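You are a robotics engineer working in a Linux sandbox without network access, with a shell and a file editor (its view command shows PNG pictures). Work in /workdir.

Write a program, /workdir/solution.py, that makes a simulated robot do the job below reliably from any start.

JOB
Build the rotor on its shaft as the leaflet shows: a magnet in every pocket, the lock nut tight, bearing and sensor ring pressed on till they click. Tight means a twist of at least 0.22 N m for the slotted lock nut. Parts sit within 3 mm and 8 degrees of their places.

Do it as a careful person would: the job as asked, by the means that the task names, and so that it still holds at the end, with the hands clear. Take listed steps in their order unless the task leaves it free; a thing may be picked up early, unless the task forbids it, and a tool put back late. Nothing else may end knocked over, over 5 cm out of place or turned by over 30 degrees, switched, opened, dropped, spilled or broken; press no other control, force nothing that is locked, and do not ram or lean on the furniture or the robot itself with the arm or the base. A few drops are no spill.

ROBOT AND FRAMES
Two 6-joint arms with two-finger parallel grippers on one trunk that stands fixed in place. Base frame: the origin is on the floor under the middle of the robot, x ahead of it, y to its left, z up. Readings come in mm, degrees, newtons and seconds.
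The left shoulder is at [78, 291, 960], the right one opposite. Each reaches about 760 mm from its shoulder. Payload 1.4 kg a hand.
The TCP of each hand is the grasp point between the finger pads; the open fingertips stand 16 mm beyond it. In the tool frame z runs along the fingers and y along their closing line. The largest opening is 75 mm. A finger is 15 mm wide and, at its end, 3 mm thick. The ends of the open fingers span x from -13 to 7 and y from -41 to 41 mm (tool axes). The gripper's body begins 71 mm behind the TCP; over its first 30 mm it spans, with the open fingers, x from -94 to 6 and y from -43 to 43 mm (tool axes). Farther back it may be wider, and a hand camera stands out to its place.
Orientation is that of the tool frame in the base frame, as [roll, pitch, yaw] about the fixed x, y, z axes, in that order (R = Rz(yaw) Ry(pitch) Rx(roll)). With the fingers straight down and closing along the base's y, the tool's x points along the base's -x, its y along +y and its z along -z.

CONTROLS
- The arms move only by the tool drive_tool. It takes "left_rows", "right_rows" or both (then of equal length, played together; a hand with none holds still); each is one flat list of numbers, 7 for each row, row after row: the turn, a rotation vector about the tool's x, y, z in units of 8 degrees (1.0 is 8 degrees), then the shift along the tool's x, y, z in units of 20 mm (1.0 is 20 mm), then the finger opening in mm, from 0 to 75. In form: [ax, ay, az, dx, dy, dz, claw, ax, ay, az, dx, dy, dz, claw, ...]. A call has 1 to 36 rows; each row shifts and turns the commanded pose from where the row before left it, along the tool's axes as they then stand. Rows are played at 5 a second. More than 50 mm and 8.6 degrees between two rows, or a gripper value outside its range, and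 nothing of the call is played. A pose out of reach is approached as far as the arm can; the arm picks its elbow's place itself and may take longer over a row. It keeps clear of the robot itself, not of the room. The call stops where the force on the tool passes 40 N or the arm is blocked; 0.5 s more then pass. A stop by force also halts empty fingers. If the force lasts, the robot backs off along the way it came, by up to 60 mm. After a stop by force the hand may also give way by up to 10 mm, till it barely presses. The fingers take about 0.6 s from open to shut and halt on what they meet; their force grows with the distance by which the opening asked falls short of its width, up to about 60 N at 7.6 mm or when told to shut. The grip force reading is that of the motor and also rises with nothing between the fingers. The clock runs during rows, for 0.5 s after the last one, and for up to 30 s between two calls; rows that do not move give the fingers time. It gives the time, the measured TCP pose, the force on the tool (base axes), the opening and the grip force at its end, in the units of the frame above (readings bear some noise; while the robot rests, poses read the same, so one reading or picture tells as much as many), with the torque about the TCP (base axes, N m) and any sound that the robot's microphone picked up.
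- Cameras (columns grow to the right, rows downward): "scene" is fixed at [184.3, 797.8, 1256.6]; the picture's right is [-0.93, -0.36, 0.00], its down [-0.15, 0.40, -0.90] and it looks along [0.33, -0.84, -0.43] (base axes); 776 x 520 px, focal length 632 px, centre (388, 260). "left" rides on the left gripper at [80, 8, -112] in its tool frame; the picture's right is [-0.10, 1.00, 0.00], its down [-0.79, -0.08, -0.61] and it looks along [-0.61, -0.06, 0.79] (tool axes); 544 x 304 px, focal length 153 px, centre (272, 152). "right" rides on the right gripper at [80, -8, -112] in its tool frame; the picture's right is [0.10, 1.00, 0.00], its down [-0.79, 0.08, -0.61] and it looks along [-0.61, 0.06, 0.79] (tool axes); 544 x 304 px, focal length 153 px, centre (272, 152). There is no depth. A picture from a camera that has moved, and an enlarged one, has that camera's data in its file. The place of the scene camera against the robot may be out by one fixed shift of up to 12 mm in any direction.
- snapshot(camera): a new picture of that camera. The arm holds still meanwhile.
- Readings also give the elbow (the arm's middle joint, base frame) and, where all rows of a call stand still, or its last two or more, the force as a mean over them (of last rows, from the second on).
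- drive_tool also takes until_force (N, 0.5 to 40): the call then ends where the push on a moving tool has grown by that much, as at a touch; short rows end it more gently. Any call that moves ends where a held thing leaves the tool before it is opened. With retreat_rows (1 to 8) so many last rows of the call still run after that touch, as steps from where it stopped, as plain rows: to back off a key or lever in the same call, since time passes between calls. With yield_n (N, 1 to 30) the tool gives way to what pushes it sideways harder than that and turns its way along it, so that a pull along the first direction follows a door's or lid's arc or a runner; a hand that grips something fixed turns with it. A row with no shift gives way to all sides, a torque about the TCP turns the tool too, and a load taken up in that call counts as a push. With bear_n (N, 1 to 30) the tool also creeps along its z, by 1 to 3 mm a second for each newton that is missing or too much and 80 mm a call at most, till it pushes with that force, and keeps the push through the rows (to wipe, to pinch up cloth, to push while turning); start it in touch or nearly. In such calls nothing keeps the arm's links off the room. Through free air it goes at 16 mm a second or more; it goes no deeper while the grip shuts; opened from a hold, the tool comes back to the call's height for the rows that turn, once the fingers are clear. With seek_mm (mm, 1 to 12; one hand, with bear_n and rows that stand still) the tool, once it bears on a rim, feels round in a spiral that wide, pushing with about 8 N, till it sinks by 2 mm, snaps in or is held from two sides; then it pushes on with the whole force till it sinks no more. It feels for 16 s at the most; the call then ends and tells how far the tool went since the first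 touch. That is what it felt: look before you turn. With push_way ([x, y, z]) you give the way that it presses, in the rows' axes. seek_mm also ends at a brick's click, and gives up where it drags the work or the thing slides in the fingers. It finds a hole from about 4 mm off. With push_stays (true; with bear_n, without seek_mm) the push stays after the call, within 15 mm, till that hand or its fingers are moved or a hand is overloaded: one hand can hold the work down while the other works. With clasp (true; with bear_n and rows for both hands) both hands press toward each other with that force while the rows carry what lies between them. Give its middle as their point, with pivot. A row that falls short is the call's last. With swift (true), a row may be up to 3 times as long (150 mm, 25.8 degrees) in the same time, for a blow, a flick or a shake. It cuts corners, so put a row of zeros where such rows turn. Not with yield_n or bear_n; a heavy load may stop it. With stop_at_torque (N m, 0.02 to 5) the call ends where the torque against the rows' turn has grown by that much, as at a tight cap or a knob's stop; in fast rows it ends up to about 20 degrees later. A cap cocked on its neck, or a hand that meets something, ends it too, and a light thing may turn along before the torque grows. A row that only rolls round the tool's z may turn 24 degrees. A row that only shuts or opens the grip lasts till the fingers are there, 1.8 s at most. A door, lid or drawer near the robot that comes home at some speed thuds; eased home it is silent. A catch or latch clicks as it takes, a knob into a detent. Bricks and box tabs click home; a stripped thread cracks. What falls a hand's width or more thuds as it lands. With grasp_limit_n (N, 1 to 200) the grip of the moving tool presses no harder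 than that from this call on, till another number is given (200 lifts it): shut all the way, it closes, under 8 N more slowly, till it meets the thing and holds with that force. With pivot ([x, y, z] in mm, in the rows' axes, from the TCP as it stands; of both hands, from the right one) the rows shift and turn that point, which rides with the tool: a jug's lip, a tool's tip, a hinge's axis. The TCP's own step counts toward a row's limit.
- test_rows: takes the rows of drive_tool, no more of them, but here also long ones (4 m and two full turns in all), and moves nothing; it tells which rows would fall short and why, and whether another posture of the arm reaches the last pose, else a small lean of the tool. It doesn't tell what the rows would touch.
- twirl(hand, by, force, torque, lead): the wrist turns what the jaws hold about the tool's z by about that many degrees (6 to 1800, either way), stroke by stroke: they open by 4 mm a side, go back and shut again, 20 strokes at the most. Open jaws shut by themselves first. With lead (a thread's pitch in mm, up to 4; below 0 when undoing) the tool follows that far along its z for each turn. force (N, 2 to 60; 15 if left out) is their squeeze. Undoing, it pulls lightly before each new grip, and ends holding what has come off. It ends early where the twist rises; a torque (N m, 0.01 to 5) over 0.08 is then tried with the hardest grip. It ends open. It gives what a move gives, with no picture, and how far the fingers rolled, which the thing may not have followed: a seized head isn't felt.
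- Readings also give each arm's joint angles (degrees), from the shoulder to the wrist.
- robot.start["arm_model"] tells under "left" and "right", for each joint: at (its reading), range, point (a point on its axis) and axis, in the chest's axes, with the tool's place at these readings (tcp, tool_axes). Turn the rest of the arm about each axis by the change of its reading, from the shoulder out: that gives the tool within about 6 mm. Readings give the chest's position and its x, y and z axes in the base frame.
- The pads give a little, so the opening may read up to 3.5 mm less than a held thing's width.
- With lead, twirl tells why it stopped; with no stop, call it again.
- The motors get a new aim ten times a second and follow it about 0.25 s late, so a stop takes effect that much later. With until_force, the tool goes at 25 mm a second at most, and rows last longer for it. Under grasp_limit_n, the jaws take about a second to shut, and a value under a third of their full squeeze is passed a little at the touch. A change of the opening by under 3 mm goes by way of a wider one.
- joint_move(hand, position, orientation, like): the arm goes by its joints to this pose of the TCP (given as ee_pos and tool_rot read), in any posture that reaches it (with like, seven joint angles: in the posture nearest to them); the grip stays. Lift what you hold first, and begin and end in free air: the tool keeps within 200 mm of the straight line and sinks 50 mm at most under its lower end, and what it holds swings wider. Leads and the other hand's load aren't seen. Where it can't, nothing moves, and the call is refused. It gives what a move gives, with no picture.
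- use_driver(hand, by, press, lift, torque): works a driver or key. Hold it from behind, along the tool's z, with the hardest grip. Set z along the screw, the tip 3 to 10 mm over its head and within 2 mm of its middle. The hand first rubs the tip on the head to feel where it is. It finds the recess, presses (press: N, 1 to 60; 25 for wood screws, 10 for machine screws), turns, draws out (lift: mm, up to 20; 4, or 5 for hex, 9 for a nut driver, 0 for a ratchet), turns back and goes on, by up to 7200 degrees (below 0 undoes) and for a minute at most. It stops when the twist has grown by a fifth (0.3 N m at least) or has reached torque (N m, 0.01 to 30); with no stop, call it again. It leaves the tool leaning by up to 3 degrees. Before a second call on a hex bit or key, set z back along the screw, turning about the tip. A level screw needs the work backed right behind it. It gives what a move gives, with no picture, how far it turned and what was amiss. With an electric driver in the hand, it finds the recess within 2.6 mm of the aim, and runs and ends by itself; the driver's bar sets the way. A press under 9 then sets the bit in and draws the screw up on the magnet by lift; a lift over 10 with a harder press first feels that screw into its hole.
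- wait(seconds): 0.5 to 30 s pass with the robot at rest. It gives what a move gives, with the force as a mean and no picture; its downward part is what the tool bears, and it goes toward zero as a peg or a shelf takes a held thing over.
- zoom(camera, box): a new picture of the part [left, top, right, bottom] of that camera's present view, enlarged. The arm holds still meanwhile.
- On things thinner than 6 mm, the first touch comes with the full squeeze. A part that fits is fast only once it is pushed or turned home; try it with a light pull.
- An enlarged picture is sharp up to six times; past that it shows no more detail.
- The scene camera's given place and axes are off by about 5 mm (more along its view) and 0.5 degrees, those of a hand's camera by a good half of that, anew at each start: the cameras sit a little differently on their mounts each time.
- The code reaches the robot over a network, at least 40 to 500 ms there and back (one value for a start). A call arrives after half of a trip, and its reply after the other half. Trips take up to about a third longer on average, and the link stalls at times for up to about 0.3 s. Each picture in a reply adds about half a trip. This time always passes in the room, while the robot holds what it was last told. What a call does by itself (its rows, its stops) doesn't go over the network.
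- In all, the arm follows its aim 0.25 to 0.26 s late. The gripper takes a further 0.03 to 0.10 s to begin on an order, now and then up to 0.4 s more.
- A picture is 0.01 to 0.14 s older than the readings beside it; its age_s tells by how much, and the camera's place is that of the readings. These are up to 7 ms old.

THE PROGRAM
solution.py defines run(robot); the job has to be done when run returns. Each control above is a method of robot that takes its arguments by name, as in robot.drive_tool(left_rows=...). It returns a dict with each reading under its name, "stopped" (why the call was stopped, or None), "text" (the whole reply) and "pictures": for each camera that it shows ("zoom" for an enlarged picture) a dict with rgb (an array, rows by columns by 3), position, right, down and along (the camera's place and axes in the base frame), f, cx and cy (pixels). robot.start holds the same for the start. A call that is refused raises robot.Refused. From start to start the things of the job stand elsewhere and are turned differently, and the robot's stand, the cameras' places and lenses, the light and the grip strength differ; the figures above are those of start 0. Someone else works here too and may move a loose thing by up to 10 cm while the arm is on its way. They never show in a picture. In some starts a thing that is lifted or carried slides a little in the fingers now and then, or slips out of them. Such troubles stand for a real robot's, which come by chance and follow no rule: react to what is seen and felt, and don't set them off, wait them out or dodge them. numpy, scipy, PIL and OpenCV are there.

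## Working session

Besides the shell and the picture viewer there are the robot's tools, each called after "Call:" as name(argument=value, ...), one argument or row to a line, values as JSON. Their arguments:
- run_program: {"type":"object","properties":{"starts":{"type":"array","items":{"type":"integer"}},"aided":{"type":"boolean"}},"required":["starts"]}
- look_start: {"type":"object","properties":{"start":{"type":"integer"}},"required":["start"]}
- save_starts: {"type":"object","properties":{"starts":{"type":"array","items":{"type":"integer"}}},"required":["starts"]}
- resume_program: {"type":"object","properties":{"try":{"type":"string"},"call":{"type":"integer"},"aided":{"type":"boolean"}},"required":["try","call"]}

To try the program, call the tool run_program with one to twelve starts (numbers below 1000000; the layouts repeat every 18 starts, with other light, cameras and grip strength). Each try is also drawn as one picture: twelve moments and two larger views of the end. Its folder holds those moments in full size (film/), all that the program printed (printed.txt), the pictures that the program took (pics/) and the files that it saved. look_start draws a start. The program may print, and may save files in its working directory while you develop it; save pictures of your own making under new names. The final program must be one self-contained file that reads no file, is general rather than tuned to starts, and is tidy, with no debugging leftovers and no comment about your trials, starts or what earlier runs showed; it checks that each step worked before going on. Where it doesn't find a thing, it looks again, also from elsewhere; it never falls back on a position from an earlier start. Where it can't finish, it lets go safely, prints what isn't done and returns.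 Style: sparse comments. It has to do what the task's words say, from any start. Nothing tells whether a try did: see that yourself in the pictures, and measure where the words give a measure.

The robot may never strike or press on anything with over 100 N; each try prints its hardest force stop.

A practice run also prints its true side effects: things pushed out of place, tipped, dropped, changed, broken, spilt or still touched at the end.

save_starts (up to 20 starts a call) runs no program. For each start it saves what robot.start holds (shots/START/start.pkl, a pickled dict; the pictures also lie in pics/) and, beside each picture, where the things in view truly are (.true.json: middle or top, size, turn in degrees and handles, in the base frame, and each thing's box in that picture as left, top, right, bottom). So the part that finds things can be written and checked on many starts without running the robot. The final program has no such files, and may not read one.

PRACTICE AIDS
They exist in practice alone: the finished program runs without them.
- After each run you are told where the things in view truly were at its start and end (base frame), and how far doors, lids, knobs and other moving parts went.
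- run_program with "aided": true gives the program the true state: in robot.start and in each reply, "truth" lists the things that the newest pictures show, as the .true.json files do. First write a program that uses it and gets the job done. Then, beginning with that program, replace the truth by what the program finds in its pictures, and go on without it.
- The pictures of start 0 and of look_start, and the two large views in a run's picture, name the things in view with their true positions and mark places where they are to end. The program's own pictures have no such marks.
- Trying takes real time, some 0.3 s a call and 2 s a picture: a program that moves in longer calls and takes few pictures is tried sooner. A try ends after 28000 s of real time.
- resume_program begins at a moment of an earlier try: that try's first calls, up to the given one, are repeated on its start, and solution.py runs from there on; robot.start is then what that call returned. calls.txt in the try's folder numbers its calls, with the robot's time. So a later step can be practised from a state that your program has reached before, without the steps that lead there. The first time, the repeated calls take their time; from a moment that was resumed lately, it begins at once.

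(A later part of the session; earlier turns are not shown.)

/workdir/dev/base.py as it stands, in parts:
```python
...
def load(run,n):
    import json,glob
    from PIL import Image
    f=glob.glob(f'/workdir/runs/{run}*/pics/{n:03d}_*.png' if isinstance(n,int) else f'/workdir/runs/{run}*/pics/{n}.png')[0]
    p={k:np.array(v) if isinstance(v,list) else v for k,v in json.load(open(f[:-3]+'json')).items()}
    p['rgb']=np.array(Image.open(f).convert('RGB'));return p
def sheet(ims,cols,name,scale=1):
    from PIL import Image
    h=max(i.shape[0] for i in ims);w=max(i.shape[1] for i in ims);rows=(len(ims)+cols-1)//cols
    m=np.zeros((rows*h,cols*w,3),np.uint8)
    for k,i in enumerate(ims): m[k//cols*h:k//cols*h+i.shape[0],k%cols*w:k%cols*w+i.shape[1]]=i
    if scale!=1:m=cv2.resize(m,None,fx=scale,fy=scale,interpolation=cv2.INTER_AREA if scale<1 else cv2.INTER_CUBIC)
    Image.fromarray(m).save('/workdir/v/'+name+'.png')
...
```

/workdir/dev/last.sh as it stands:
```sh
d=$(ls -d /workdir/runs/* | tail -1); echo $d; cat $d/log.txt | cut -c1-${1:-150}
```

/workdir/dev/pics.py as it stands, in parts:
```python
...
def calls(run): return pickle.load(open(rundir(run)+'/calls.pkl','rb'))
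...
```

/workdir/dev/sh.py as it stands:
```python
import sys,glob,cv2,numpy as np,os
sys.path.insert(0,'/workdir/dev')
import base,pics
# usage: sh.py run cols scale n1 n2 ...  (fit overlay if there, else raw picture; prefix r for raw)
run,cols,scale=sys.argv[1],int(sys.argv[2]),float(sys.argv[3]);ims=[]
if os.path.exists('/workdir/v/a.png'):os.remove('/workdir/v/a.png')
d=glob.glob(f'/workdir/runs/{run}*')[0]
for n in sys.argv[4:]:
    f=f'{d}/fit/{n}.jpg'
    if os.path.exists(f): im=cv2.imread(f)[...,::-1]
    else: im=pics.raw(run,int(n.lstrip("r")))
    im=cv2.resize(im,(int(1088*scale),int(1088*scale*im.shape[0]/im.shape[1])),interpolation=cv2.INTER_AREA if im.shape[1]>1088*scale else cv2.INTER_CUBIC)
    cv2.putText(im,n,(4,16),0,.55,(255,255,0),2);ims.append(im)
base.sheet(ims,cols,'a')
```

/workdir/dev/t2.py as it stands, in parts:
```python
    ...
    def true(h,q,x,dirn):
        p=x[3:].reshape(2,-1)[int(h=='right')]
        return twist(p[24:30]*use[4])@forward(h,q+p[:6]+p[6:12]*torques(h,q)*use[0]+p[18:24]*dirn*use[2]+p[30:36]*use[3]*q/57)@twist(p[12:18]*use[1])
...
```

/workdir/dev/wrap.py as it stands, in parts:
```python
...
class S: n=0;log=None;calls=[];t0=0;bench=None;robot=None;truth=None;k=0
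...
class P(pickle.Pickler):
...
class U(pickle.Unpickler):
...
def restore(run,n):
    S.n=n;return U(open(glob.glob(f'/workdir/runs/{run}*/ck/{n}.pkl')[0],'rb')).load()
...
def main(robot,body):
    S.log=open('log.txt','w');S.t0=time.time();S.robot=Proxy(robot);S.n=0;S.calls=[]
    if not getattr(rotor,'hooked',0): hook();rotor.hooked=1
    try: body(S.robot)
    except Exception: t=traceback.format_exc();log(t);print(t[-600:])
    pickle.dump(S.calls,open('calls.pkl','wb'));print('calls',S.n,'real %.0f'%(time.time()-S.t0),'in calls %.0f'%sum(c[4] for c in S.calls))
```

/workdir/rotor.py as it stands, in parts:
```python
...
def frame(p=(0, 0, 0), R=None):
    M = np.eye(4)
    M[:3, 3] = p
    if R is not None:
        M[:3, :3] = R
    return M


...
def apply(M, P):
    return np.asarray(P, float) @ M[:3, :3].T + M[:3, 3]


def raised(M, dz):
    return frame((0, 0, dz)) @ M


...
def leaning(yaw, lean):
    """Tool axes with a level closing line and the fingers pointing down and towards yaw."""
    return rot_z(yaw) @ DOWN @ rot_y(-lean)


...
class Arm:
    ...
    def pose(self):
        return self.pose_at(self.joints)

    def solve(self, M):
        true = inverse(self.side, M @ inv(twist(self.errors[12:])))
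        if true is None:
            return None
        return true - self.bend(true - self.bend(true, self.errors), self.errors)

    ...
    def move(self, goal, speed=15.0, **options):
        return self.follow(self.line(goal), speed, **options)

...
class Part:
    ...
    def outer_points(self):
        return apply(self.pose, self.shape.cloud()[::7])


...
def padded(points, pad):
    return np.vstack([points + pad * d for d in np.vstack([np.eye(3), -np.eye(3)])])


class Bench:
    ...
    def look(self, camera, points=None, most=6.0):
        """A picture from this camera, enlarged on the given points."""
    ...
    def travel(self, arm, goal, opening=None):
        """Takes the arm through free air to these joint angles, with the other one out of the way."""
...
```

```bash
cd /workdir && sh dev/last.sh 250
```

```text
/workdir/runs/016_start0
[169]   mv l dq [ 13.9 -23.7  24.2  -9.2 -10.2 -18.4] err [ 0.52  0.14  0.33  0.22 -0.13 -0.35] mm [-0.89  5.06 -3.31]
[170]   mv r dq [ 62.9  46.5 -15.8 -34.9  21.6  42.5] err [ 0.26  0.27  0.25 -0.56 -0.23 -0.1 ] mm [-0.33  1.5  -3.03]
[171]   fit stack 0.87 192 [-1.6  -0.17 -2.18 -0.25 -0.2  -0.68]
[171]   fit magnet 0.61 77 [-2.37  2.39 -3.11  0.09  0.42  1.92]
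[171] right at [ 1.24 -3.37 12.72 -0.7  -0.39  0.86] [-1.15 -1.05  9.56 -0.62  0.04  2.77]
[172]   fit stack 0.88 168 [ 0.53  0.21  0.43  0.04  0.51 -1.31]
[172]   fit magnet 0.73 67 [-3.2   0.91 -2.34 -0.15  0.09 -0.19]
[172] scene at [ 1.52 -5.69 10.16  0.01 -0.69  1.48] [-1.68 -4.87  7.78 -0.14 -0.59  1.3 ]
[173]   fit stack 0.84 205 [-0.14  1.19  1.76 -0.44  0.   -0.21]
[173]   fit magnet 0.63 98 [-7.89 -0.43 -2.13  0.41  0.23  0.04]
[173] left at [ 2.67 -5.14  8.68 -0.5  -0.2   0.39] [-5.2  -5.64  6.52 -0.1   0.03  0.43]
[174]   mv l dq [-0.2  1.  -0.3 -1.1 -0.4  0. ] err [ 0.22  0.16 -0.03  0.76  0.03 -0.04] mm [-1.66  3.17 -2.22]
[175]   mv l dq [-0.2 -0.2  0.  -0.8 -0.   0. ] err [ 0.2  -0.08  0.12  0.23 -0.23  0.15] mm [-0.8   1.43 -0.64]
[176]   mv l dq [ 0.   0.   0.  -0.4 -0.2 -0.1] err [-0.03 -0.02 -0.01  0.35 -0.08  0.11] mm [-1.24  0.13 -0.42]
[177]   mv l dq [ 0.   0.   0.  -0.3  0.2 -0.1] err [-0.01 -0.03  0.08 -0.41 -0.15  0.17] mm [ 0.71 -1.19  0.38]
[178]   fit stack 0.85 185 [-0.56 -0.68 -2.87 -0.35 -0.33 -0.73]
[178]   fit magnet 0.59 80 [-3.46 -5.19 -6.59 -0.05  0.31 -0.71]
[178] right at [-2.67  2.19 10.12  0.41  0.06  0.54] [-6.09 -2.99  3.5   0.36  0.37 -0.17]
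[179]   fit stack 0.88 179 [ 0.49  0.17  0.48  0.04  0.48 -1.31]
[179]   fit magnet 0.76 66 [-3.11  2.04 -2.86  0.1   0.05 -0.05]
[179] scene at [-2.06  0.86  6.92  1.22 -0.33  1.12] [-5.19  2.9   4.08  1.32 -0.28  1.07]
[180]   fit stack 0.86 217 [-1.13  1.19  1.85 -0.49  0.21 -0.27]
[180]   fit magnet 0.66 96 [-7.57 -0.61 -1.93 -0.46  0.12  0.36]
[180] left at [-0.74  2.3   5.36  0.95  0.19  0.08] [-8.32  1.7   3.45  0.49  0.31  0.45]
[181]   mv l dq [ 0.   0.4  0.   0.1  0.4 -0.4] err [-0.27  0.19  0.14 -0.13  0.32 -0.12] mm [-1.11 -0.59 -1.7 ]
[182]   mv l dq [ 0.  -0.2  0.  -0.1  0.3  0. ] err [ 0.   -0.02 -0.04  0.11 -0.03 -0.1 ] mm [-0.14  0.05  0.15]
[183]   fit stack 0.83 196 [ 0.03 -0.98 -3.12 -0.43 -0.36 -0.75]
[183]   fit magnet 0.65 69 [-3.06 -4.8  -3.74 -0.09  0.33 -1.38]
[183] right at [-1.95 -0.8   7.15 -0.93  0.08  0.38] [-4.98 -5.68  3.49 -1.03  0.4  -1.  ]
[184]   fit stack 0.87 167 [ 0.26  0.11  0.59  0.06  0.54 -1.27]
[184]   fit magnet 0.72 69 [-3.17  1.16 -3.21 -0.23 -0.28 -0.33]
[184] scene at [-1.12 -1.31  3.58 -0.03 -0.41  0.9 ] [-4.29 -0.2   0.34 -0.26 -0.69  0.57]
[185]   fit stack 0.84 205 [ 0.48  1.31  2.24 -0.4  -0.2  -0.24]
[185]   fit magnet 0.55 114 [ 5.22 -0.29  0.6   0.14 -1.15  0.24]
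[185] left at [ 0.28 -1.52  1.78 -0.77  0.05 -0.13] [ 5.51 -1.81  2.37 -0.62 -1.1   0.12]
[185] CHECKPOINT  real 32
[186] time_s: 296.8
left_ee_pos: [457.5, 97.4, 857.4]
left_tool_rot: [175.3, 43.1, 170.0]
left_contact_force: [-3.8, 0.0, 7.2]
left_mean force: [-3.81, -0.11, 6.69]
left_ft_torque: [0.0, 0.04, 0.02]
left_gripper_width: 15.8
left_gripper_force: 57.9
left_joint angles: [32.6, 21.7, 0.0, 115.7, 3.2, 109.8, 17.4]
left_elbow: [158.7, 238.4, 1203.4]
right_ee_pos: [461.2, -43.8, 879.6]
right_tool_rot: [-179.6, 30.5, -104.5]
right_contact_force: [-1.9, -0.2, 0.2]
right_mean force: [-2.63, -1.38, 0.04]
right_ft_torque: [-0.04, 0.02, -0.01]
right_gripper_width: 75.1
right_gripper_force: 0.0
right_joint angles: [28.5, 34.7, 0.0, 83.6, 39.5, 68.5, -42.6]
right_elbow: [206.5, -217.9, 1177.3]
left joints allow a turn about the tool's z of: [140.0, -100.0]
the left tool went since the first touch: [0.1, 0.1, -0.1]
chest position: [-0.4, 0.1, 959.9]
chest axes: [[1.0, 0.0, 0.0002], [0.0, 1.0, 0.0], [-0.0002, 0.0, 1.0]]
[187]   fit stack 0.83 228 [ 2.35 -1.44 -4.07 -1.4  -0.44 -1.36]
[187]   fit magnet 0.58 82 [-2.24 -3.45 -7.3   0.   -0.11 -1.61]
[187] right at [-8.82 -0.24  5.07  0.08  4.54 -0.28] [-11.64  -3.67  -2.03   0.02   4.42  -1.89]
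[188]   fit stack 0.89 179 [ 0.51  0.58  0.59 -0.74  0.61 -1.74]
[188]   fit magnet 0.66 58 [-1.96 -0.62  0.85 -0.06 -0.24  0.25]
[188] scene at [-7.27  1.22  0.54  1.12  3.89  0.13] [-9.17  0.58  1.51  1.07  3.65  0.38]
[189]   fit stack 0.84 214 [-1.09  0.99  0.63 -1.38  0.19 -0.36]
[189]   fit magnet 0.62 101 [-0.37 -0.53 -0.98 -0.39 -1.12  0.12]
[189] left at [-6.54  2.68  0.33  0.73  4.53 -1.26] [-7.    2.17 -0.62  0.34  3.41 -1.13]
```

```bash
cd /workdir && python3 dev/sh.py 016 3 0.6 171 172 173 183 184 185 187 188 189
```

```text
(no output)
```

View /workdir/v/a.png

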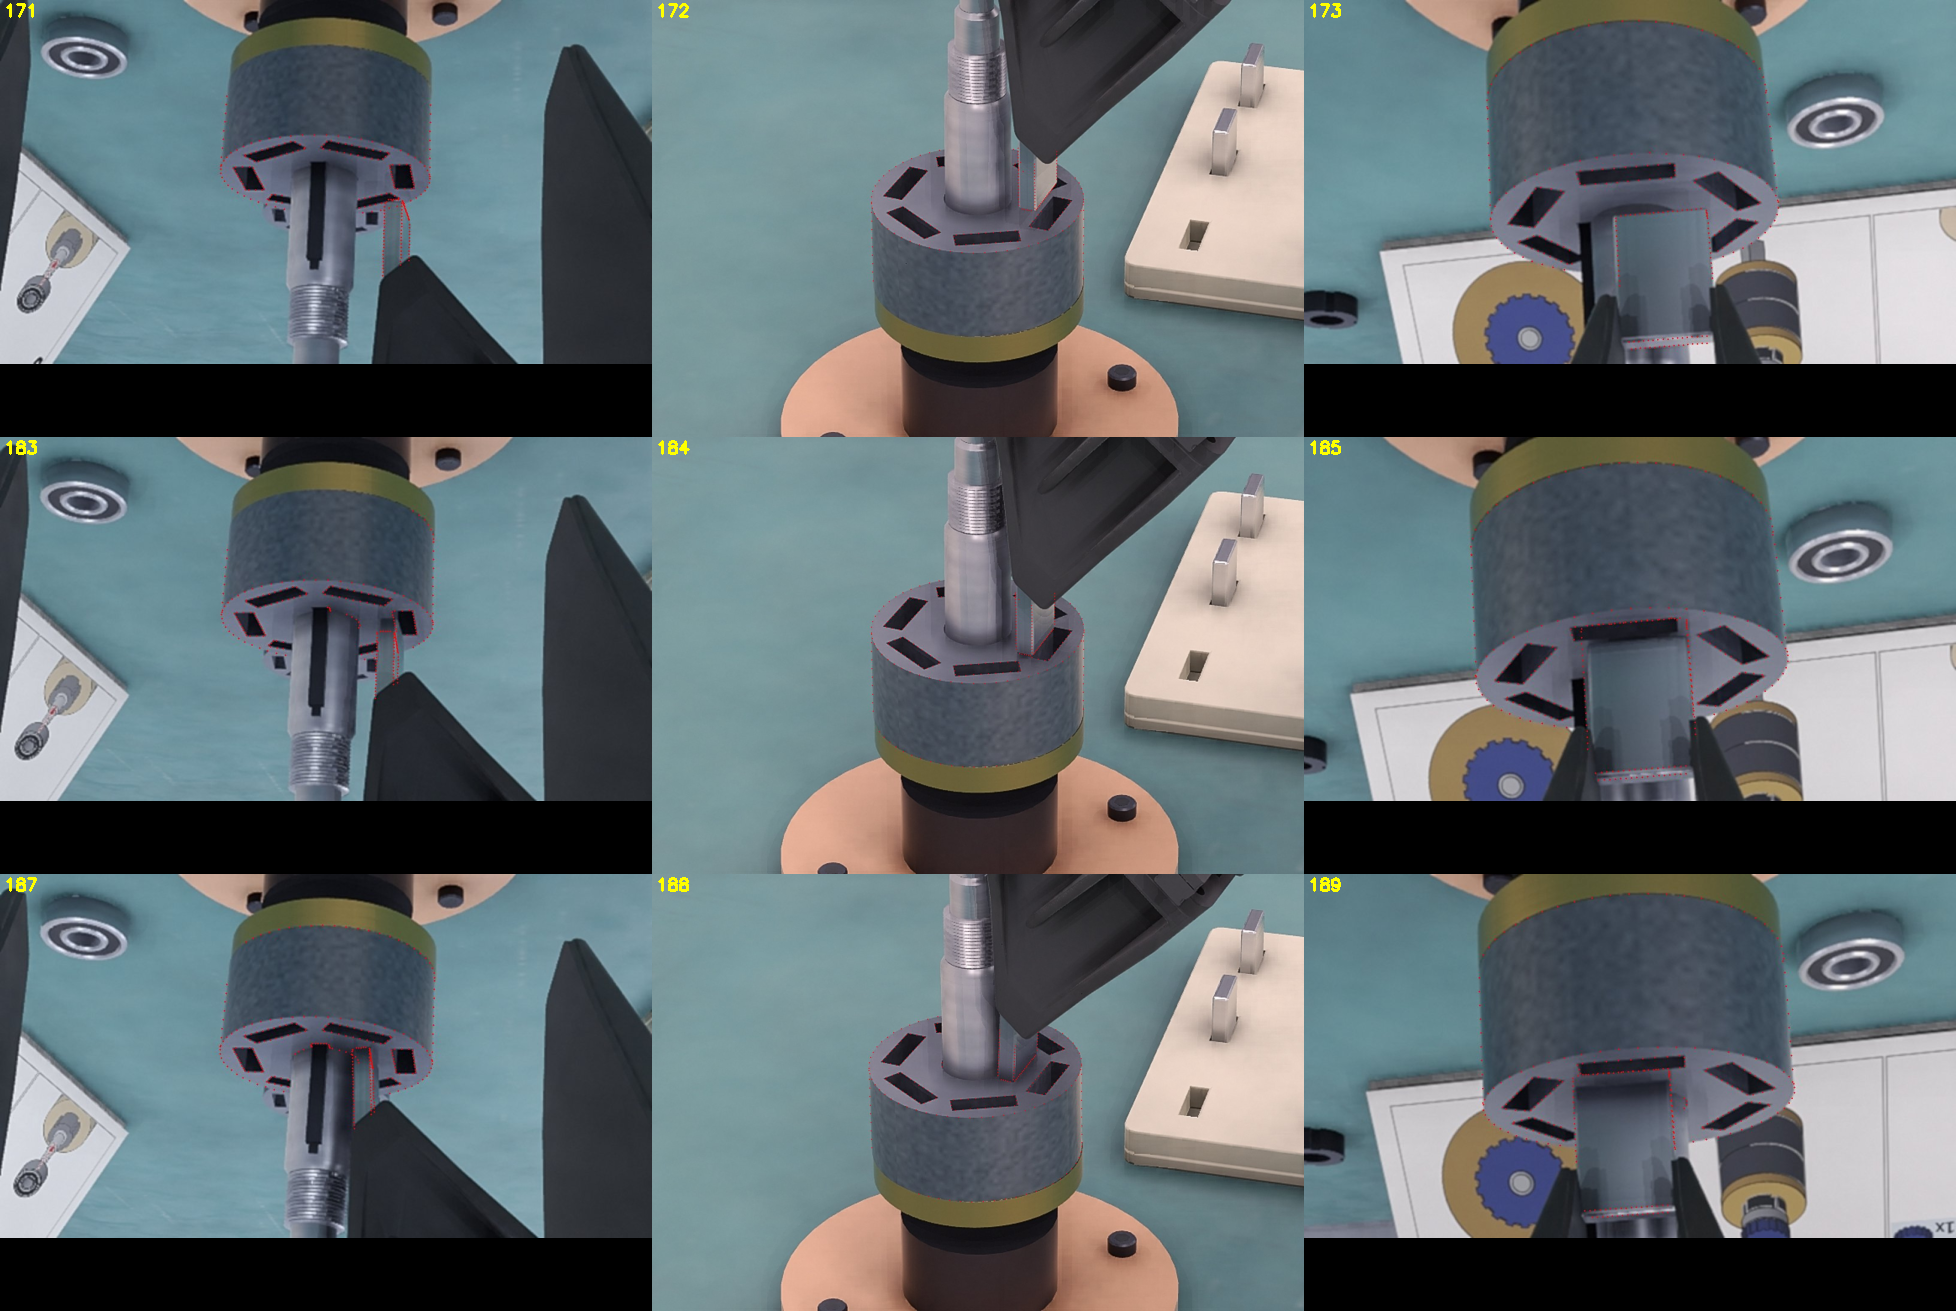

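```bash
cd /workdir && grep -n "fit disc" runs/012*/log.txt | cut -c1-120; python3 - <<'EOF'
import json,glob,pickle,numpy as np
for s in range(18):
    d=pickle.load(open(f'shots/{s}/start.pkl','rb'))
    T={}
    for f in glob.glob(f'shots/{s}/pics/*.true.json'):
        j=json.load(open(f))
        for t in (j if isinstance(j,list) else j.get('things',j.get('truth',[]))):
            if 'magnet' in t.get('name',''): T[tuple(t['middle'])]=t
    ys={}
    for k,t in T.items(): ys.setdefault(round([v for a,v in t.items() if 'turn' in a][0]),[]).append(k)
    print(s,np.round(d['pictures']['scene']['position']),round(d['pictures']['scene']['f']),[(y,len(v),np.round(np.mean(v,0)[:2]).tolist()) for y,v in ys.items()])
EOF
sed -n 1,60p dev/gfit.py | cut -c1-200
```

```text
1:[105]   fit disc 0.82 103 [-0.18 -0.33 -0.69 -0.32  0.23 -0.06]
5:[107]   fit disc 0.80 84 [-0.1  -0.16 -0.   -0.01  0.    0.1 ]
9:[109]   fit disc 0.83 77 [-0.2  -0.11  0.03 -0.05  0.11 -0.  ]
13:[111]   fit disc 0.86 78 [ 0.13  0.1   0.    0.08 -0.04 -0.  ]
17:[113]   fit disc 0.84 77 [-0.06 -0.01 -0.01 -0.06 -0.02 -0.  ]
import sys;sys.path.insert(0,'/workdir/dev')
from base import *
from scipy.optimize import least_squares
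np.set_printoptions(precision=2,suppress=True,linewidth=200)
def circ(r,z,n=48,a0=0,a1=360,c=(0,0)):
    a=np.radians(a0+(a1-a0)*(np.arange(n)+.5)/n);P=np.c_[c[0]+r*np.cos(a),c[1]+r*np.sin(a),np.full(n,z)]
    return np.c_[P,-np.sin(a),np.cos(a),np.zeros(n)]
def seg(a,b,n=6,m=.12):
    a=np.array(a,float);b=np.array(b,float);t=np.linspace(m,1-m,n)[:,None];d=(b-a)/np.linalg.norm(b-a)
    return np.c_[a+(b-a)*t,np.tile(d,(n,1))]
def turn(E,a): return np.c_[E[:,:3]@Rz(a).T,E[:,3:]@Rz(a).T]
def limb(r,z0,z1,eye,n=8):
    d=np.hypot(eye[0],eye[1]);a=np.arctan2(eye[1],eye[0]);b=np.arccos(r/d)
    return np.vstack([seg((r*np.cos(a+s*b),r*np.sin(a+s*b),z0),(r*np.cos(a+s*b),r*np.sin(a+s*b),z1),n) for s in(1,-1)])
def arc(r,z,eye,n=24,half=70,backside=False):
    a=np.degrees(np.arctan2(eye[1],eye[0]))+180*backside;return circ(r,z,n,a-half,a+half)
def px(p,M,E):
    P=E[:,:3]@M[:3,:3].T+M[:3,3];Q=P+.05*E[:,3:]@M[:3,:3].T
    u=proj(p,P);t=proj(p,Q)-u;t/=np.linalg.norm(t,axis=1)[:,None]
    return u,np.c_[-t[:,1],t[:,0]]
def search(img,u,n,R):
    s=np.arange(-R-1.5,R+1.6,.5);t=np.c_[n[:,1],-n[:,0]]
    pr=0
    for k in(-1.5,0,1.5):
        X=u[:,None]+s[None,:,None]*n[:,None]+k*t[:,None]-.5
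        pr=pr+cv2.remap(img,X[...,0].astype('f'),X[...,1].astype('f'),cv2.INTER_LINEAR,borderMode=cv2.BORDER_REPLICATE)/3
    g=np.linalg.norm(pr[:,4:]-pr[:,:-4],axis=2);ss=s[2:-2]
    i=np.argmax((g*np.exp(-.5*(ss/R)**2))[:,1:-1],1)+1;k=np.arange(len(u))
    a,b,c=g[k,i-1],g[k,i],g[k,i+1];d=np.clip((a-c)/(2*(a-2*b+c)-1e-6),-1,1)*.5
    return ss[i]+d,b
def gfit(pics,model,x0,sig,Rs=(12,8,5,3,2,2),draw=None):
    x=np.array(x0,float);x0=x.copy();ims=[p['rgb'].astype('f') for p in pics]
    for R in Rs:
        obs=[]
        for i,p in enumerate(pics):
            u,n=px(p,*model(x,i));d,g=search(ims[i],u,n,R)
            ok=(u[:,0]>3)&(u[:,1]>3)&(u[:,0]<ims[i].shape[1]-3)&(u[:,1]<ims[i].shape[0]-3)
            obs.append((u+n*d[:,None],n,np.clip(g/20,0,1)*ok))
        def res(x):
            return np.concatenate([((px(p,*model(x,i))[0]-obs[i][0])*obs[i][1]).sum(1)*obs[i][2] for i,p in enumerate(pics)]+[(x-x0)/sig*.05])
        r=least_squares(res,x,loss='cauchy',f_scale=max(.3,R/5));x=r.x
    if draw:
        out=[]
        for i,p in enumerate(pics):
            im=cv2.resize(p['rgb'],None,fx=2,fy=2,interpolation=cv2.INTER_CUBIC)
            for a in px(p,*model(x,i))[0]: cv2.circle(im,(int(a[0]*2),int(a[1]*2)),1,(255,0,0),-1)
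            out.append(im)
        sheet(out,2,draw,.8)
    print('med res',np.median(np.abs(r.fun)).round(3));return x
def P6(x): return T(rv(x[3:6]),x[:3])
def eye(p,M): return (inv(M)@[*p['position'],1])[:3]Traceback (most recent call last):
  File "<stdin>", line 8, in <module>
KeyError: 'middle'
```

```bash
cd /workdir && grep -h "fit disc" runs/011*/log.txt | tail -22 | cut -c1-120; python3 - <<'EOF'
import json,glob,pickle,numpy as np
for s in range(18):
    d=pickle.load(open(f'shots/{s}/start.pkl','rb'))
    T={}
    for f in glob.glob(f'shots/{s}/pics/*.true.json'):
        j=json.load(open(f))
        for t in (j if isinstance(j,list) else j.get('things',j.get('truth',[]))):
            if 'magnet' in str(t):
                k=[v for a,v in t.items() if 'middle' in a][0]; T[tuple(k)]=t
    ys={}
    for k,t in T.items(): ys.setdefault(round([v for a,v in t.items() if 'turn' in a][0]),[]).append(k)
    print(s,np.round(d['pictures']['scene']['position']),round(d['pictures']['scene']['f']),[(y,len(v),np.round(np.mean(v,0)[:2]).tolist()) for y,v in ys.items()])
print(t)
EOF
```

```text
[49]   fit disc 0.96 137 [  1.25  -3.24  -0.13   0.44   0.31 -93.07]
[55]   fit disc 0.89 137 [ 0.5  -3.23 -1.37  0.09  0.43 87.17]
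[69]   fit disc 0.92 134 [-1.79 -0.23 -1.69 -0.59  0.22  1.16]
[71]   fit disc 0.91 134 [ 1.09  0.24  0.02 -0.58  0.19 -0.54]
[76]   fit disc 0.91 117 [ 1.43  1.31  0.27 -0.52  0.22 -2.67]
[78]   fit disc 0.82 123 [-0.21 -0.11 -4.84 -1.74  1.47 -0.92]
[83]   fit disc 0.84 121 [ 1.15  1.   -0.28  0.53 -0.11 -1.02]
[88]   fit disc 0.82 119 [-0.24 -0.32  0.11  0.62 -0.81 -0.66]
[93]   fit disc 0.84 116 [-0.3  -0.22  0.09 -0.05  0.06 -0.53]
[98]   fit disc 0.82 112 [-0.02 -0.04 -0.02 -0.04  0.01 -0.92]
[102]   fit disc 0.84 103 [-0.12 -0.17  0.12 -0.01 -0.03  0.08]
[103]   fit disc 0.83 104 [-0.03  0.06 -0.02  0.04 -0.    0.01]
[104]   fit disc 0.83 104 [-0.03 -0.02  0.   -0.01  0.03  0.06]Traceback (most recent call last):
  File "<stdin>", line 9, in <module>
IndexError: list index out of range
```

```bash
cd /workdir && head -c 700 shots/0/pics/*scene.true.json; echo; python3 - <<'EOF'
import json,glob,pickle,numpy as np
for s in range(18):
    d=pickle.load(open(f'shots/{s}/start.pkl','rb'))
    T={}
    for f in glob.glob(f'shots/{s}/pics/*.true.json'):
        j=json.load(open(f))
        for t in (j if isinstance(j,list) else j.get('things',j.get('truth',[]))):
            if 'magnet' in str(t):
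                k=[v for a,v in t.items() if isinstance(v,list) and len(v)==3][0]; T[tuple(k)]=t
    ys={}
    for k,t in T.items(): ys.setdefault(round([v for a,v in t.items() if 'turn' in a or 'yaw' in a][0]),[]).append(k)
    print(s,np.round(d['pictures']['scene']['position']),round(d['pictures']['scene']['f']),[(y,len(v),np.round(np.mean(v,0)[:2]).tolist()) for y,v in ys.items()])
EOF
```

```text
{"time_s": 0.0, "things": [{"name": "balance disc", "centre": [587.0, 90.0, 744.0], "size": [58.0, 58.0, 8.0], "yaw": -92.0, "tilt": 0, "foot_top_z": [740.0, 748.0], "box": [290, 335, 329, 361]}, {"name": "lamination stack", "centre": [512.0, 292.0, 753.0], "size": [58.0, 58.0, 26.0], "yaw": 83.0, "tilt": 0, "foot_top_z": [740.0, 766.0], "box": [259, 416, 310, 467]}, {"name": "magnet blank", "centre": [313.0, 284.0, 756.0], "size": [5.0, 17.0, 24.0], "yaw": -18.0, "tilt": 0, "foot_top_z": [744.0, 768.0], "box": [443, 467, 456, 489]}, {"name": "magnet blank", "centre": [299.0, 238.0, 756.0], "size": [5.0, 17.0, 24.0], "yaw": -18.0, "tilt": 0, "foot_top_z": [744.0, 768.0], "box": [467, 444, 47
0 [ 184.  798. 1257.] 632 [(-18, 6, [322.0, 231.0]), (7, 6, [442.0, -72.0])]
1 [ -10. -771. 1453.] 687 [(19, 6, [341.0, 95.0]), (3, 6, [473.0, -249.0])]
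2 [ 289.  -63. 1823.] 593 [(-8, 4, [436.0, 284.0]), (5, 6, [448.0, -117.0])]
3 [ 155. -225. 1853.] 650 [(37, 6, [341.0, 240.0]), (-16, 6, [414.0, -110.0])]
4 [ 210.  -53. 1917.] 657 [(36, 6, [568.0, 262.0]), (-9, 6, [388.0, -118.0])]
5 [ 184. -125. 1829.] 586 [(-35, 6, [446.0, 133.0]), (14, 6, [475.0, -336.0])]
6 [ 193. -560. 1693.] 714 [(-11, 12, [540.0, 23.0])]
7 [ 306.  156. 1806.] 670 [(-15, 6, [498.0, 122.0]), (-30, 6, [380.0, -272.0])]
8 [  64. -201. 1824.] 714 [(6, 6, [380.0, 170.0]), (15, 6, [418.0, -239.0])]
9 [ 158. -263. 1808.] 616 [(8, 6, [422.0, 170.0]), (3, 6, [426.0, -178.0])]
10 [ 166. -278. 1820.] 661 [(-14, 6, [446.0, 81.0]), (18, 6, [495.0, -314.0])]
11 [  85.  870. 1157.] 587 [(-32, 6, [428.0, 257.0]), (-4, 6, [393.0, -120.0])]
12 [ 240. -102. 1873.] 714 [(-4, 6, [509.0, 316.0]), (-17, 6, [507.0, -71.0])]
13 [  95.  118. 1820.] 635 [(29, 6, [534.0, 222.0]), (5, 6, [482.0, -223.0])]
14 [  65.  228. 1838.] 604 [(-21, 6, [484.0, 348.0]), (35, 6, [448.0, -85.0])]
15 [ 126. -162. 1816.] 625 [(-15, 6, [385.0, 250.0]), (1, 6, [380.0, -182.0])]
16 [  76.  162. 1897.] 714 [(29, 6, [563.0, 240.0]), (-7, 6, [452.0, -170.0])]
17 [ 255.  258. 1842.] 714 [(11, 6, [527.0, 207.0]), (23, 6, [512.0, -244.0])]
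```

```bash
cd /workdir && cat > solution.py <<'EOF'
import sys;sys.path.insert(0,'/workdir/dev')
from wrap import *
from rotor import *
import rotor as R
def body(robot):
    b=restore('015',167);arm=b.arms['left'];m=arm.held;o=b.arms['right'];t=m.tray
    out=[]
    def shot(cam,pts,most=6):
        v=b.look(cam,pts,most);v.blockers=[x for x in v.blockers if not isinstance(x[0],Leaflet)];out.append((S.n,v,t.pose));return v
    pts=padded(t.outer_points(),10)
    shot('left',pts);shot('scene',pts)
    arm.move(raised(arm.pose,90));shot('left',pts)
    for yaw,lean,d in((8,20,(10,0,110)),(50,15,(20,20,90)),(-30,15,(0,-20,100)),(8,5,(20,30,60))):
        b.travel(o,o.solve(frame(t.pose[:3,3]+d,leaning(yaw,lean))));shot('right',pts)
    shot('right',padded(apply(t.pose@m.slot,[(0,0,7)]),20))
    P(open('views.pkl','wb')).dump(out)
def run(robot): main(robot,body)
EOF
```

```text
(no output)
```

Call:
resume_program(
  try="015_start0",
  call=167,
)

```text
start 0: the program ran to its end; ended at 278 s after 14 calls; force stops 0; side effects: none; picture: runs/017_start0/film.png
truly, at the start (base frame, mm): balance disc middle [587.0, 90.0, 744.0], turned -92.0 degrees; lamination stack middle [512.0, 292.0, 753.0], turned 83.0 degrees; magnet blank middle [313.0, 284.0, 756.0], turned -18.0 degrees; magnet blank middle [299.0, 238.0, 756.0], turned -18.0 degrees; magnet blank middle [284.0, 192.0, 756.0], turned -18.0 degrees; magnet blank middle [359.0, 269.0, 756.0], turned -18.0 degrees; magnet blank middle [344.0, 224.0, 756.0], turned -18.0 degrees; magnet blank middle [330.0, 178.0, 756.0], turned -18.0 degrees; lamination stack middle [427.0, -228.0, 753.0], turned -92.0 degrees; magnet blank middle [412.0, -28.0, 756.0], turned 7.0 degrees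; magnet blank middle [418.0, -75.0, 756.0], turned 7.0 degrees; magnet blank middle [424.0, -123.0, 756.0], turned 7.0 degrees; magnet blank middle [460.0, -22.0, 756.0], turned 7.0 degrees; magnet blank middle [465.0, -69.0, 756.0], turned 7.0 degrees; magnet blank middle [471.0, -117.0, 756.0], turned 7.0 degrees; balance disc middle [301.0, -160.0, 744.0], turned 87.0 degrees
truly, at the end (base frame, mm): balance disc middle [480.0, 100.0, 795.0], turned -86.0 degrees; lamination stack middle [512.0, 292.0, 753.0], turned 83.0 degrees; magnet blank middle [313.0, 284.0, 756.0], turned -18.0 degrees; magnet blank middle [299.0, 238.0, 756.0], turned -18.0 degrees; magnet blank middle [284.0, 192.0, 756.0], turned -18.0 degrees; magnet blank middle [359.0, 269.0, 756.0], turned -18.0 degrees; magnet blank middle [344.0, 224.0, 756.0], turned -18.0 degrees; magnet blank middle [330.0, 178.0, 756.0], turned -18.0 degrees; lamination stack middle [480.0, 100.0, 812.0], turned -90.0 degrees; magnet blank middle [411.0, -27.0, 756.0], turned 8.0 degrees; magnet blank middle [417.0, -75.0, 756.0], turned 8.0 degrees; magnet blank middle [424.0, -122.0, 756.0], turned 8.0 degrees; magnet blank middle [494.0, -53.0, 748.0], turned -172.0 degrees; magnet blank middle [465.0, -70.0, 758.0], turned 8.0 degrees; magnet blank middle [471.0, -116.0, 756.0], turned 8.0 degrees; balance disc middle [301.0, -160.0, 744.0], turned 87.0 degrees
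calls 181 real 23 in calls 22
```

```bash
cd /workdir && cat > dev/tv.py <<'EOF'
import sys;sys.path.insert(0,'/workdir/dev')
from wrap import *
import base
V=U(open('/workdir/runs/017_start0/views.pkl','rb')).load()
if __name__=='__main__':
    base.sheet([cv2.resize(v.rgb.astype('uint8'),(870,486),interpolation=cv2.INTER_CUBIC) for n,v,t in V],2,'a')
EOF
python3 dev/tv.py
```

```text
(no output)
```

View /workdir/v/a.png

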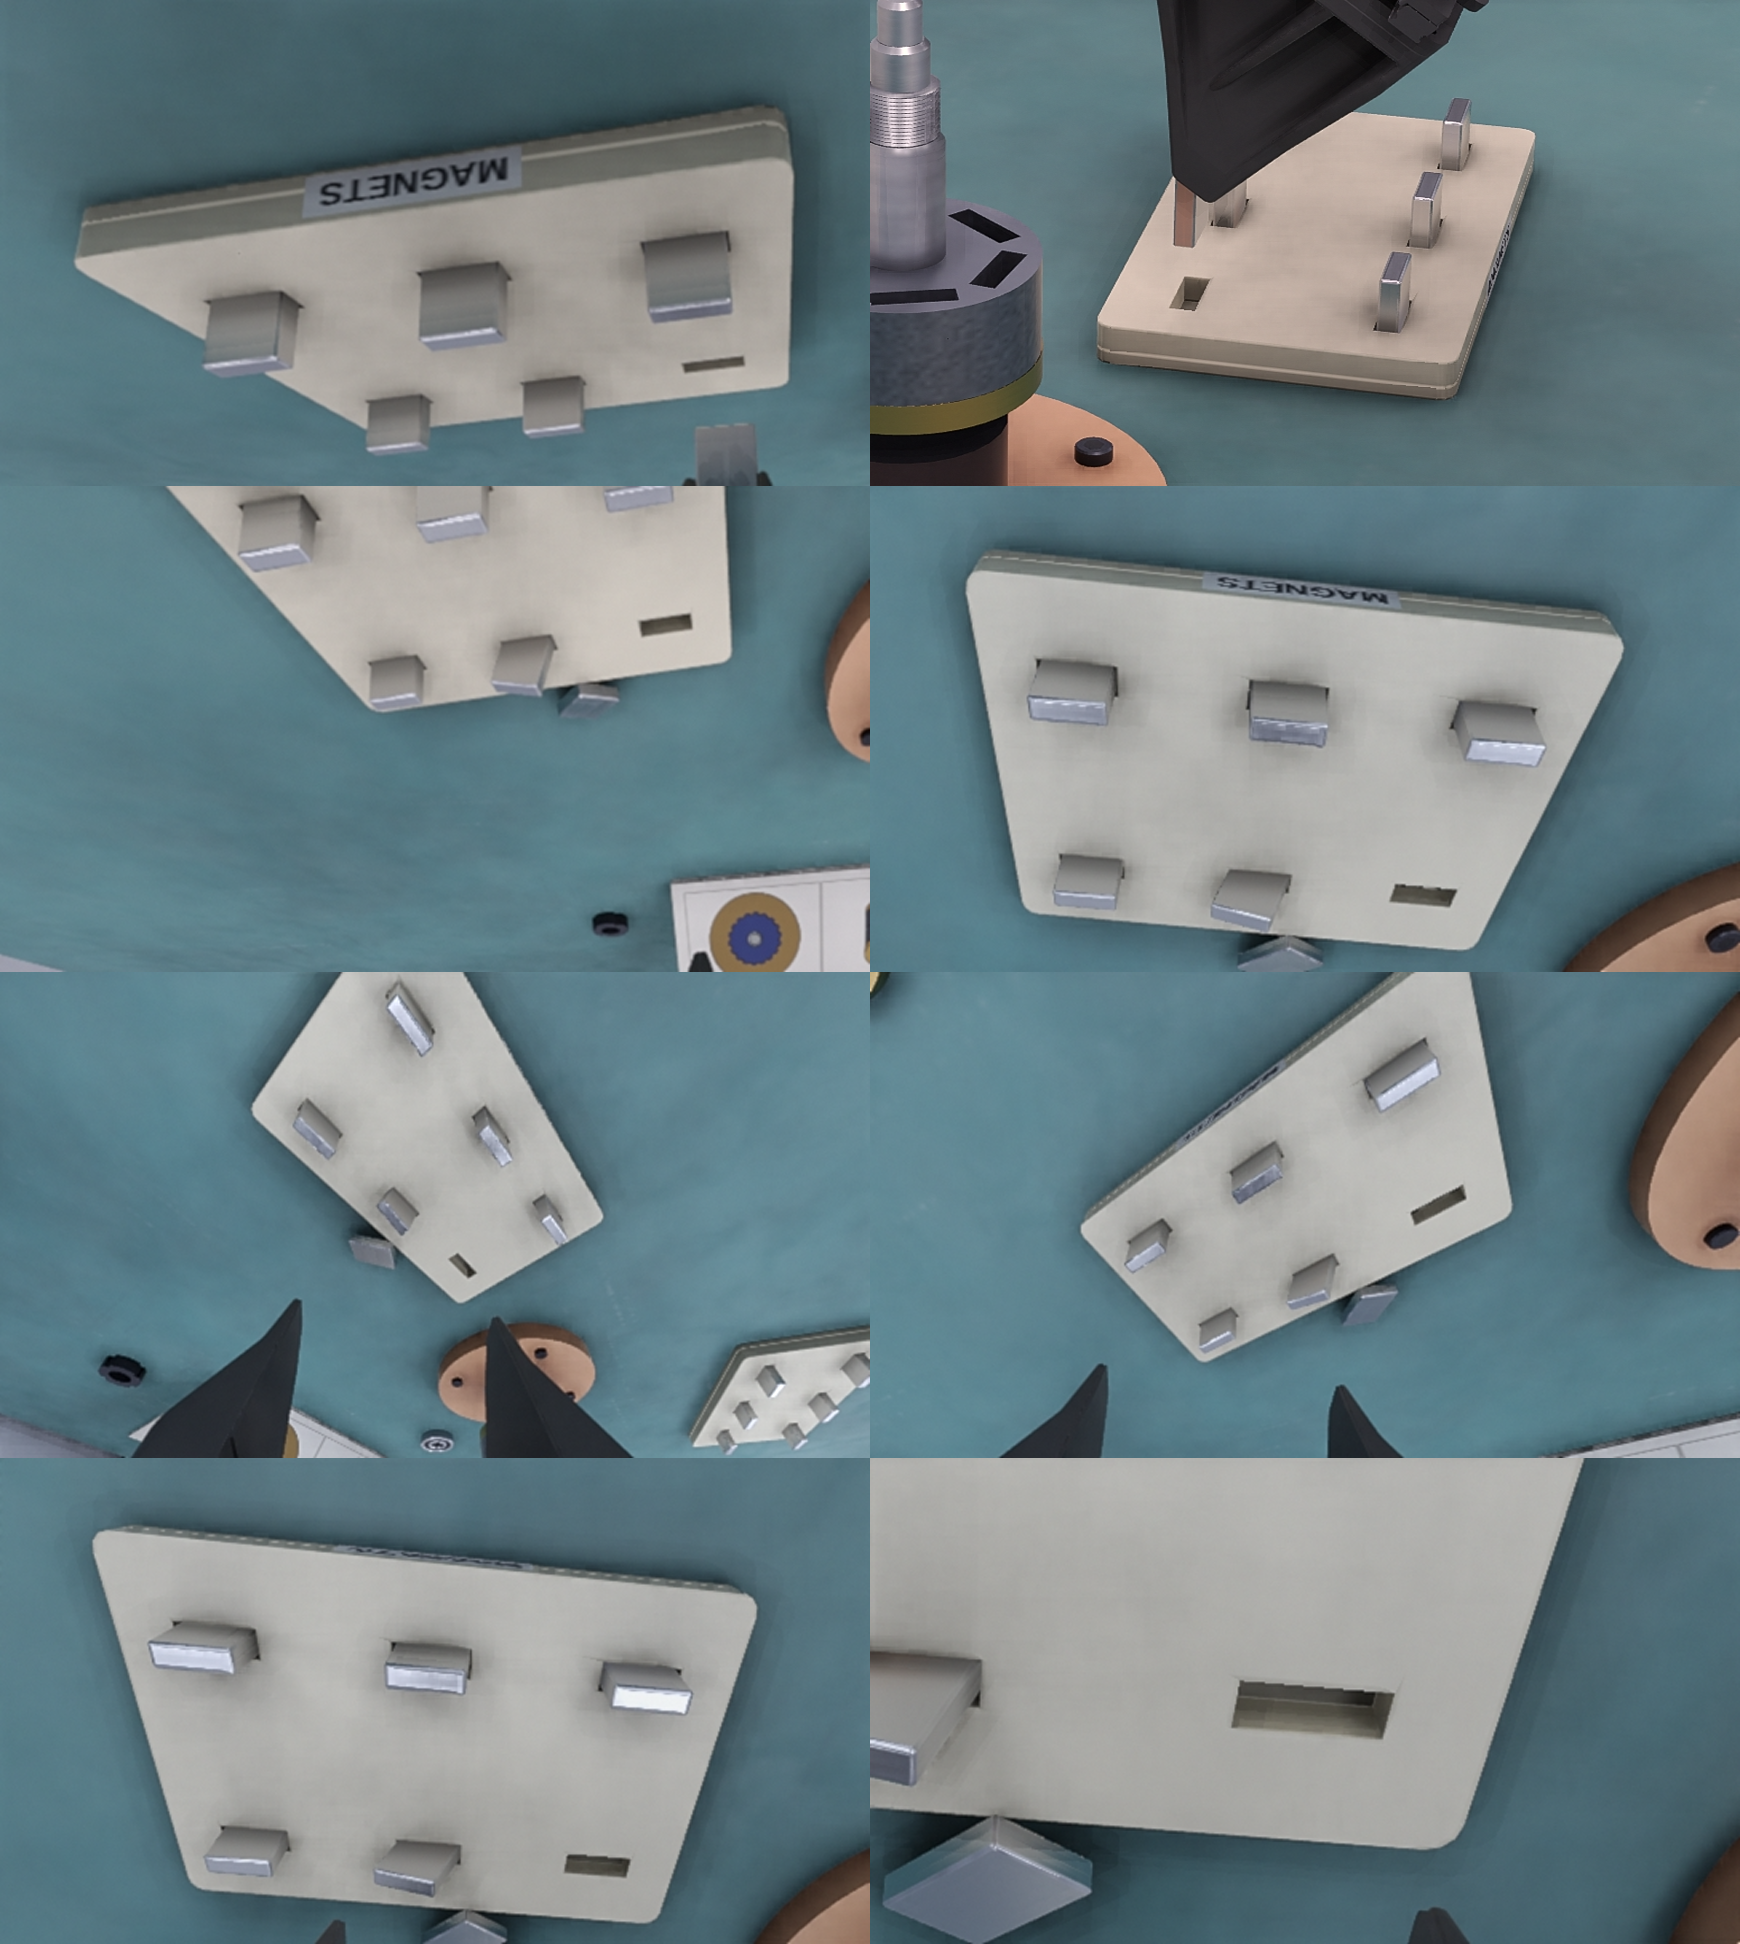

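```bash
cd /workdir && sh dev/last.sh 250; python3 - <<'EOF'
import pickle
C=pickle.load(open('/workdir/runs/017_start0/calls.pkl','rb'))
for n,name,k,e,t in C[:5]:
    print(n,name,{a:(len(b)//7 if 'rows' in a else b) for a,b in k.items()},e['time_s'],e['left_ee_pos'],e['left_gripper_width'],e['left_gripper_force'],e['stopped'])
print(C[2][3]['text'])
EOF
tail -12 runs/017_start0/calls.txt | cut -c1-150; cat runs/017_start0/printed.txt
```

```text
/workdir/runs/017_start0
[170] TEXT drive_tool stopped in row 12 (left hand): the held thing left the tool; the commanded pose is now the measured one | left joints allow a turn about the tool's z of: [160.0, -80.0] / stopped in row 12 (left hand): the held thing left the to
[170]   mv l dq [ 0.  -7.3 -9.3 16.6 -0.   0. ] err [ 0.02  0.44  0.32 -0.41  0.05 -0.11] mm [-0.16  0.65 -4.87]
[172]   mv l dq [ 81.8 -49.7  21.2  37.9 -30.1 -38.3] err [-0.26 -0.36  0.22 -0.41  0.18  0.26] mm [ 0.86 -0.26  0.51]
[173]   mv r dq [ 66.   48.8 -13.9 -35.9  -7.3 -22.4] err [-1.34  1.78 -1.62  0.15 -0.59  0.57] mm [10.51 -8.5  -5.82]
[175]   mv r dq [  2.    8.1 -11.2   7.   12.8  39. ] err [-1.24  1.55 -2.15  0.88 -0.46  0.62] mm [10.17 -7.84 -2.78]
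[177]   mv r dq [ -1.7  -9.2  12.8   2.5 -16.7 -76.2] err [-1.58  2.21 -1.98  0.51 -0.19  0.73] mm [ 9.55 -9.44 -7.61]
[179]   mv r dq [  4.2  19.6 -28.   10.9  11.   33.9] err [-1.05  2.16 -3.69  1.39 -0.45  0.45] mm [11.04 -5.46 -2.3 ]
170 256.3 s drive_tool
171 256.4 s zoom
172 262.4 s drive_tool
173 267.2 s drive_tool
174 267.3 s zoom
175 270.4 s drive_tool
176 270.5 s zoom
177 274.8 s drive_tool
178 274.9 s zoom
179 277.7 s drive_tool
180 277.8 s zoom
181 278.0 s zoom
calls 181 real 23 in calls 22Traceback (most recent call last):
  File "<stdin>", line 4, in <module>
KeyError: 'time_s'
```

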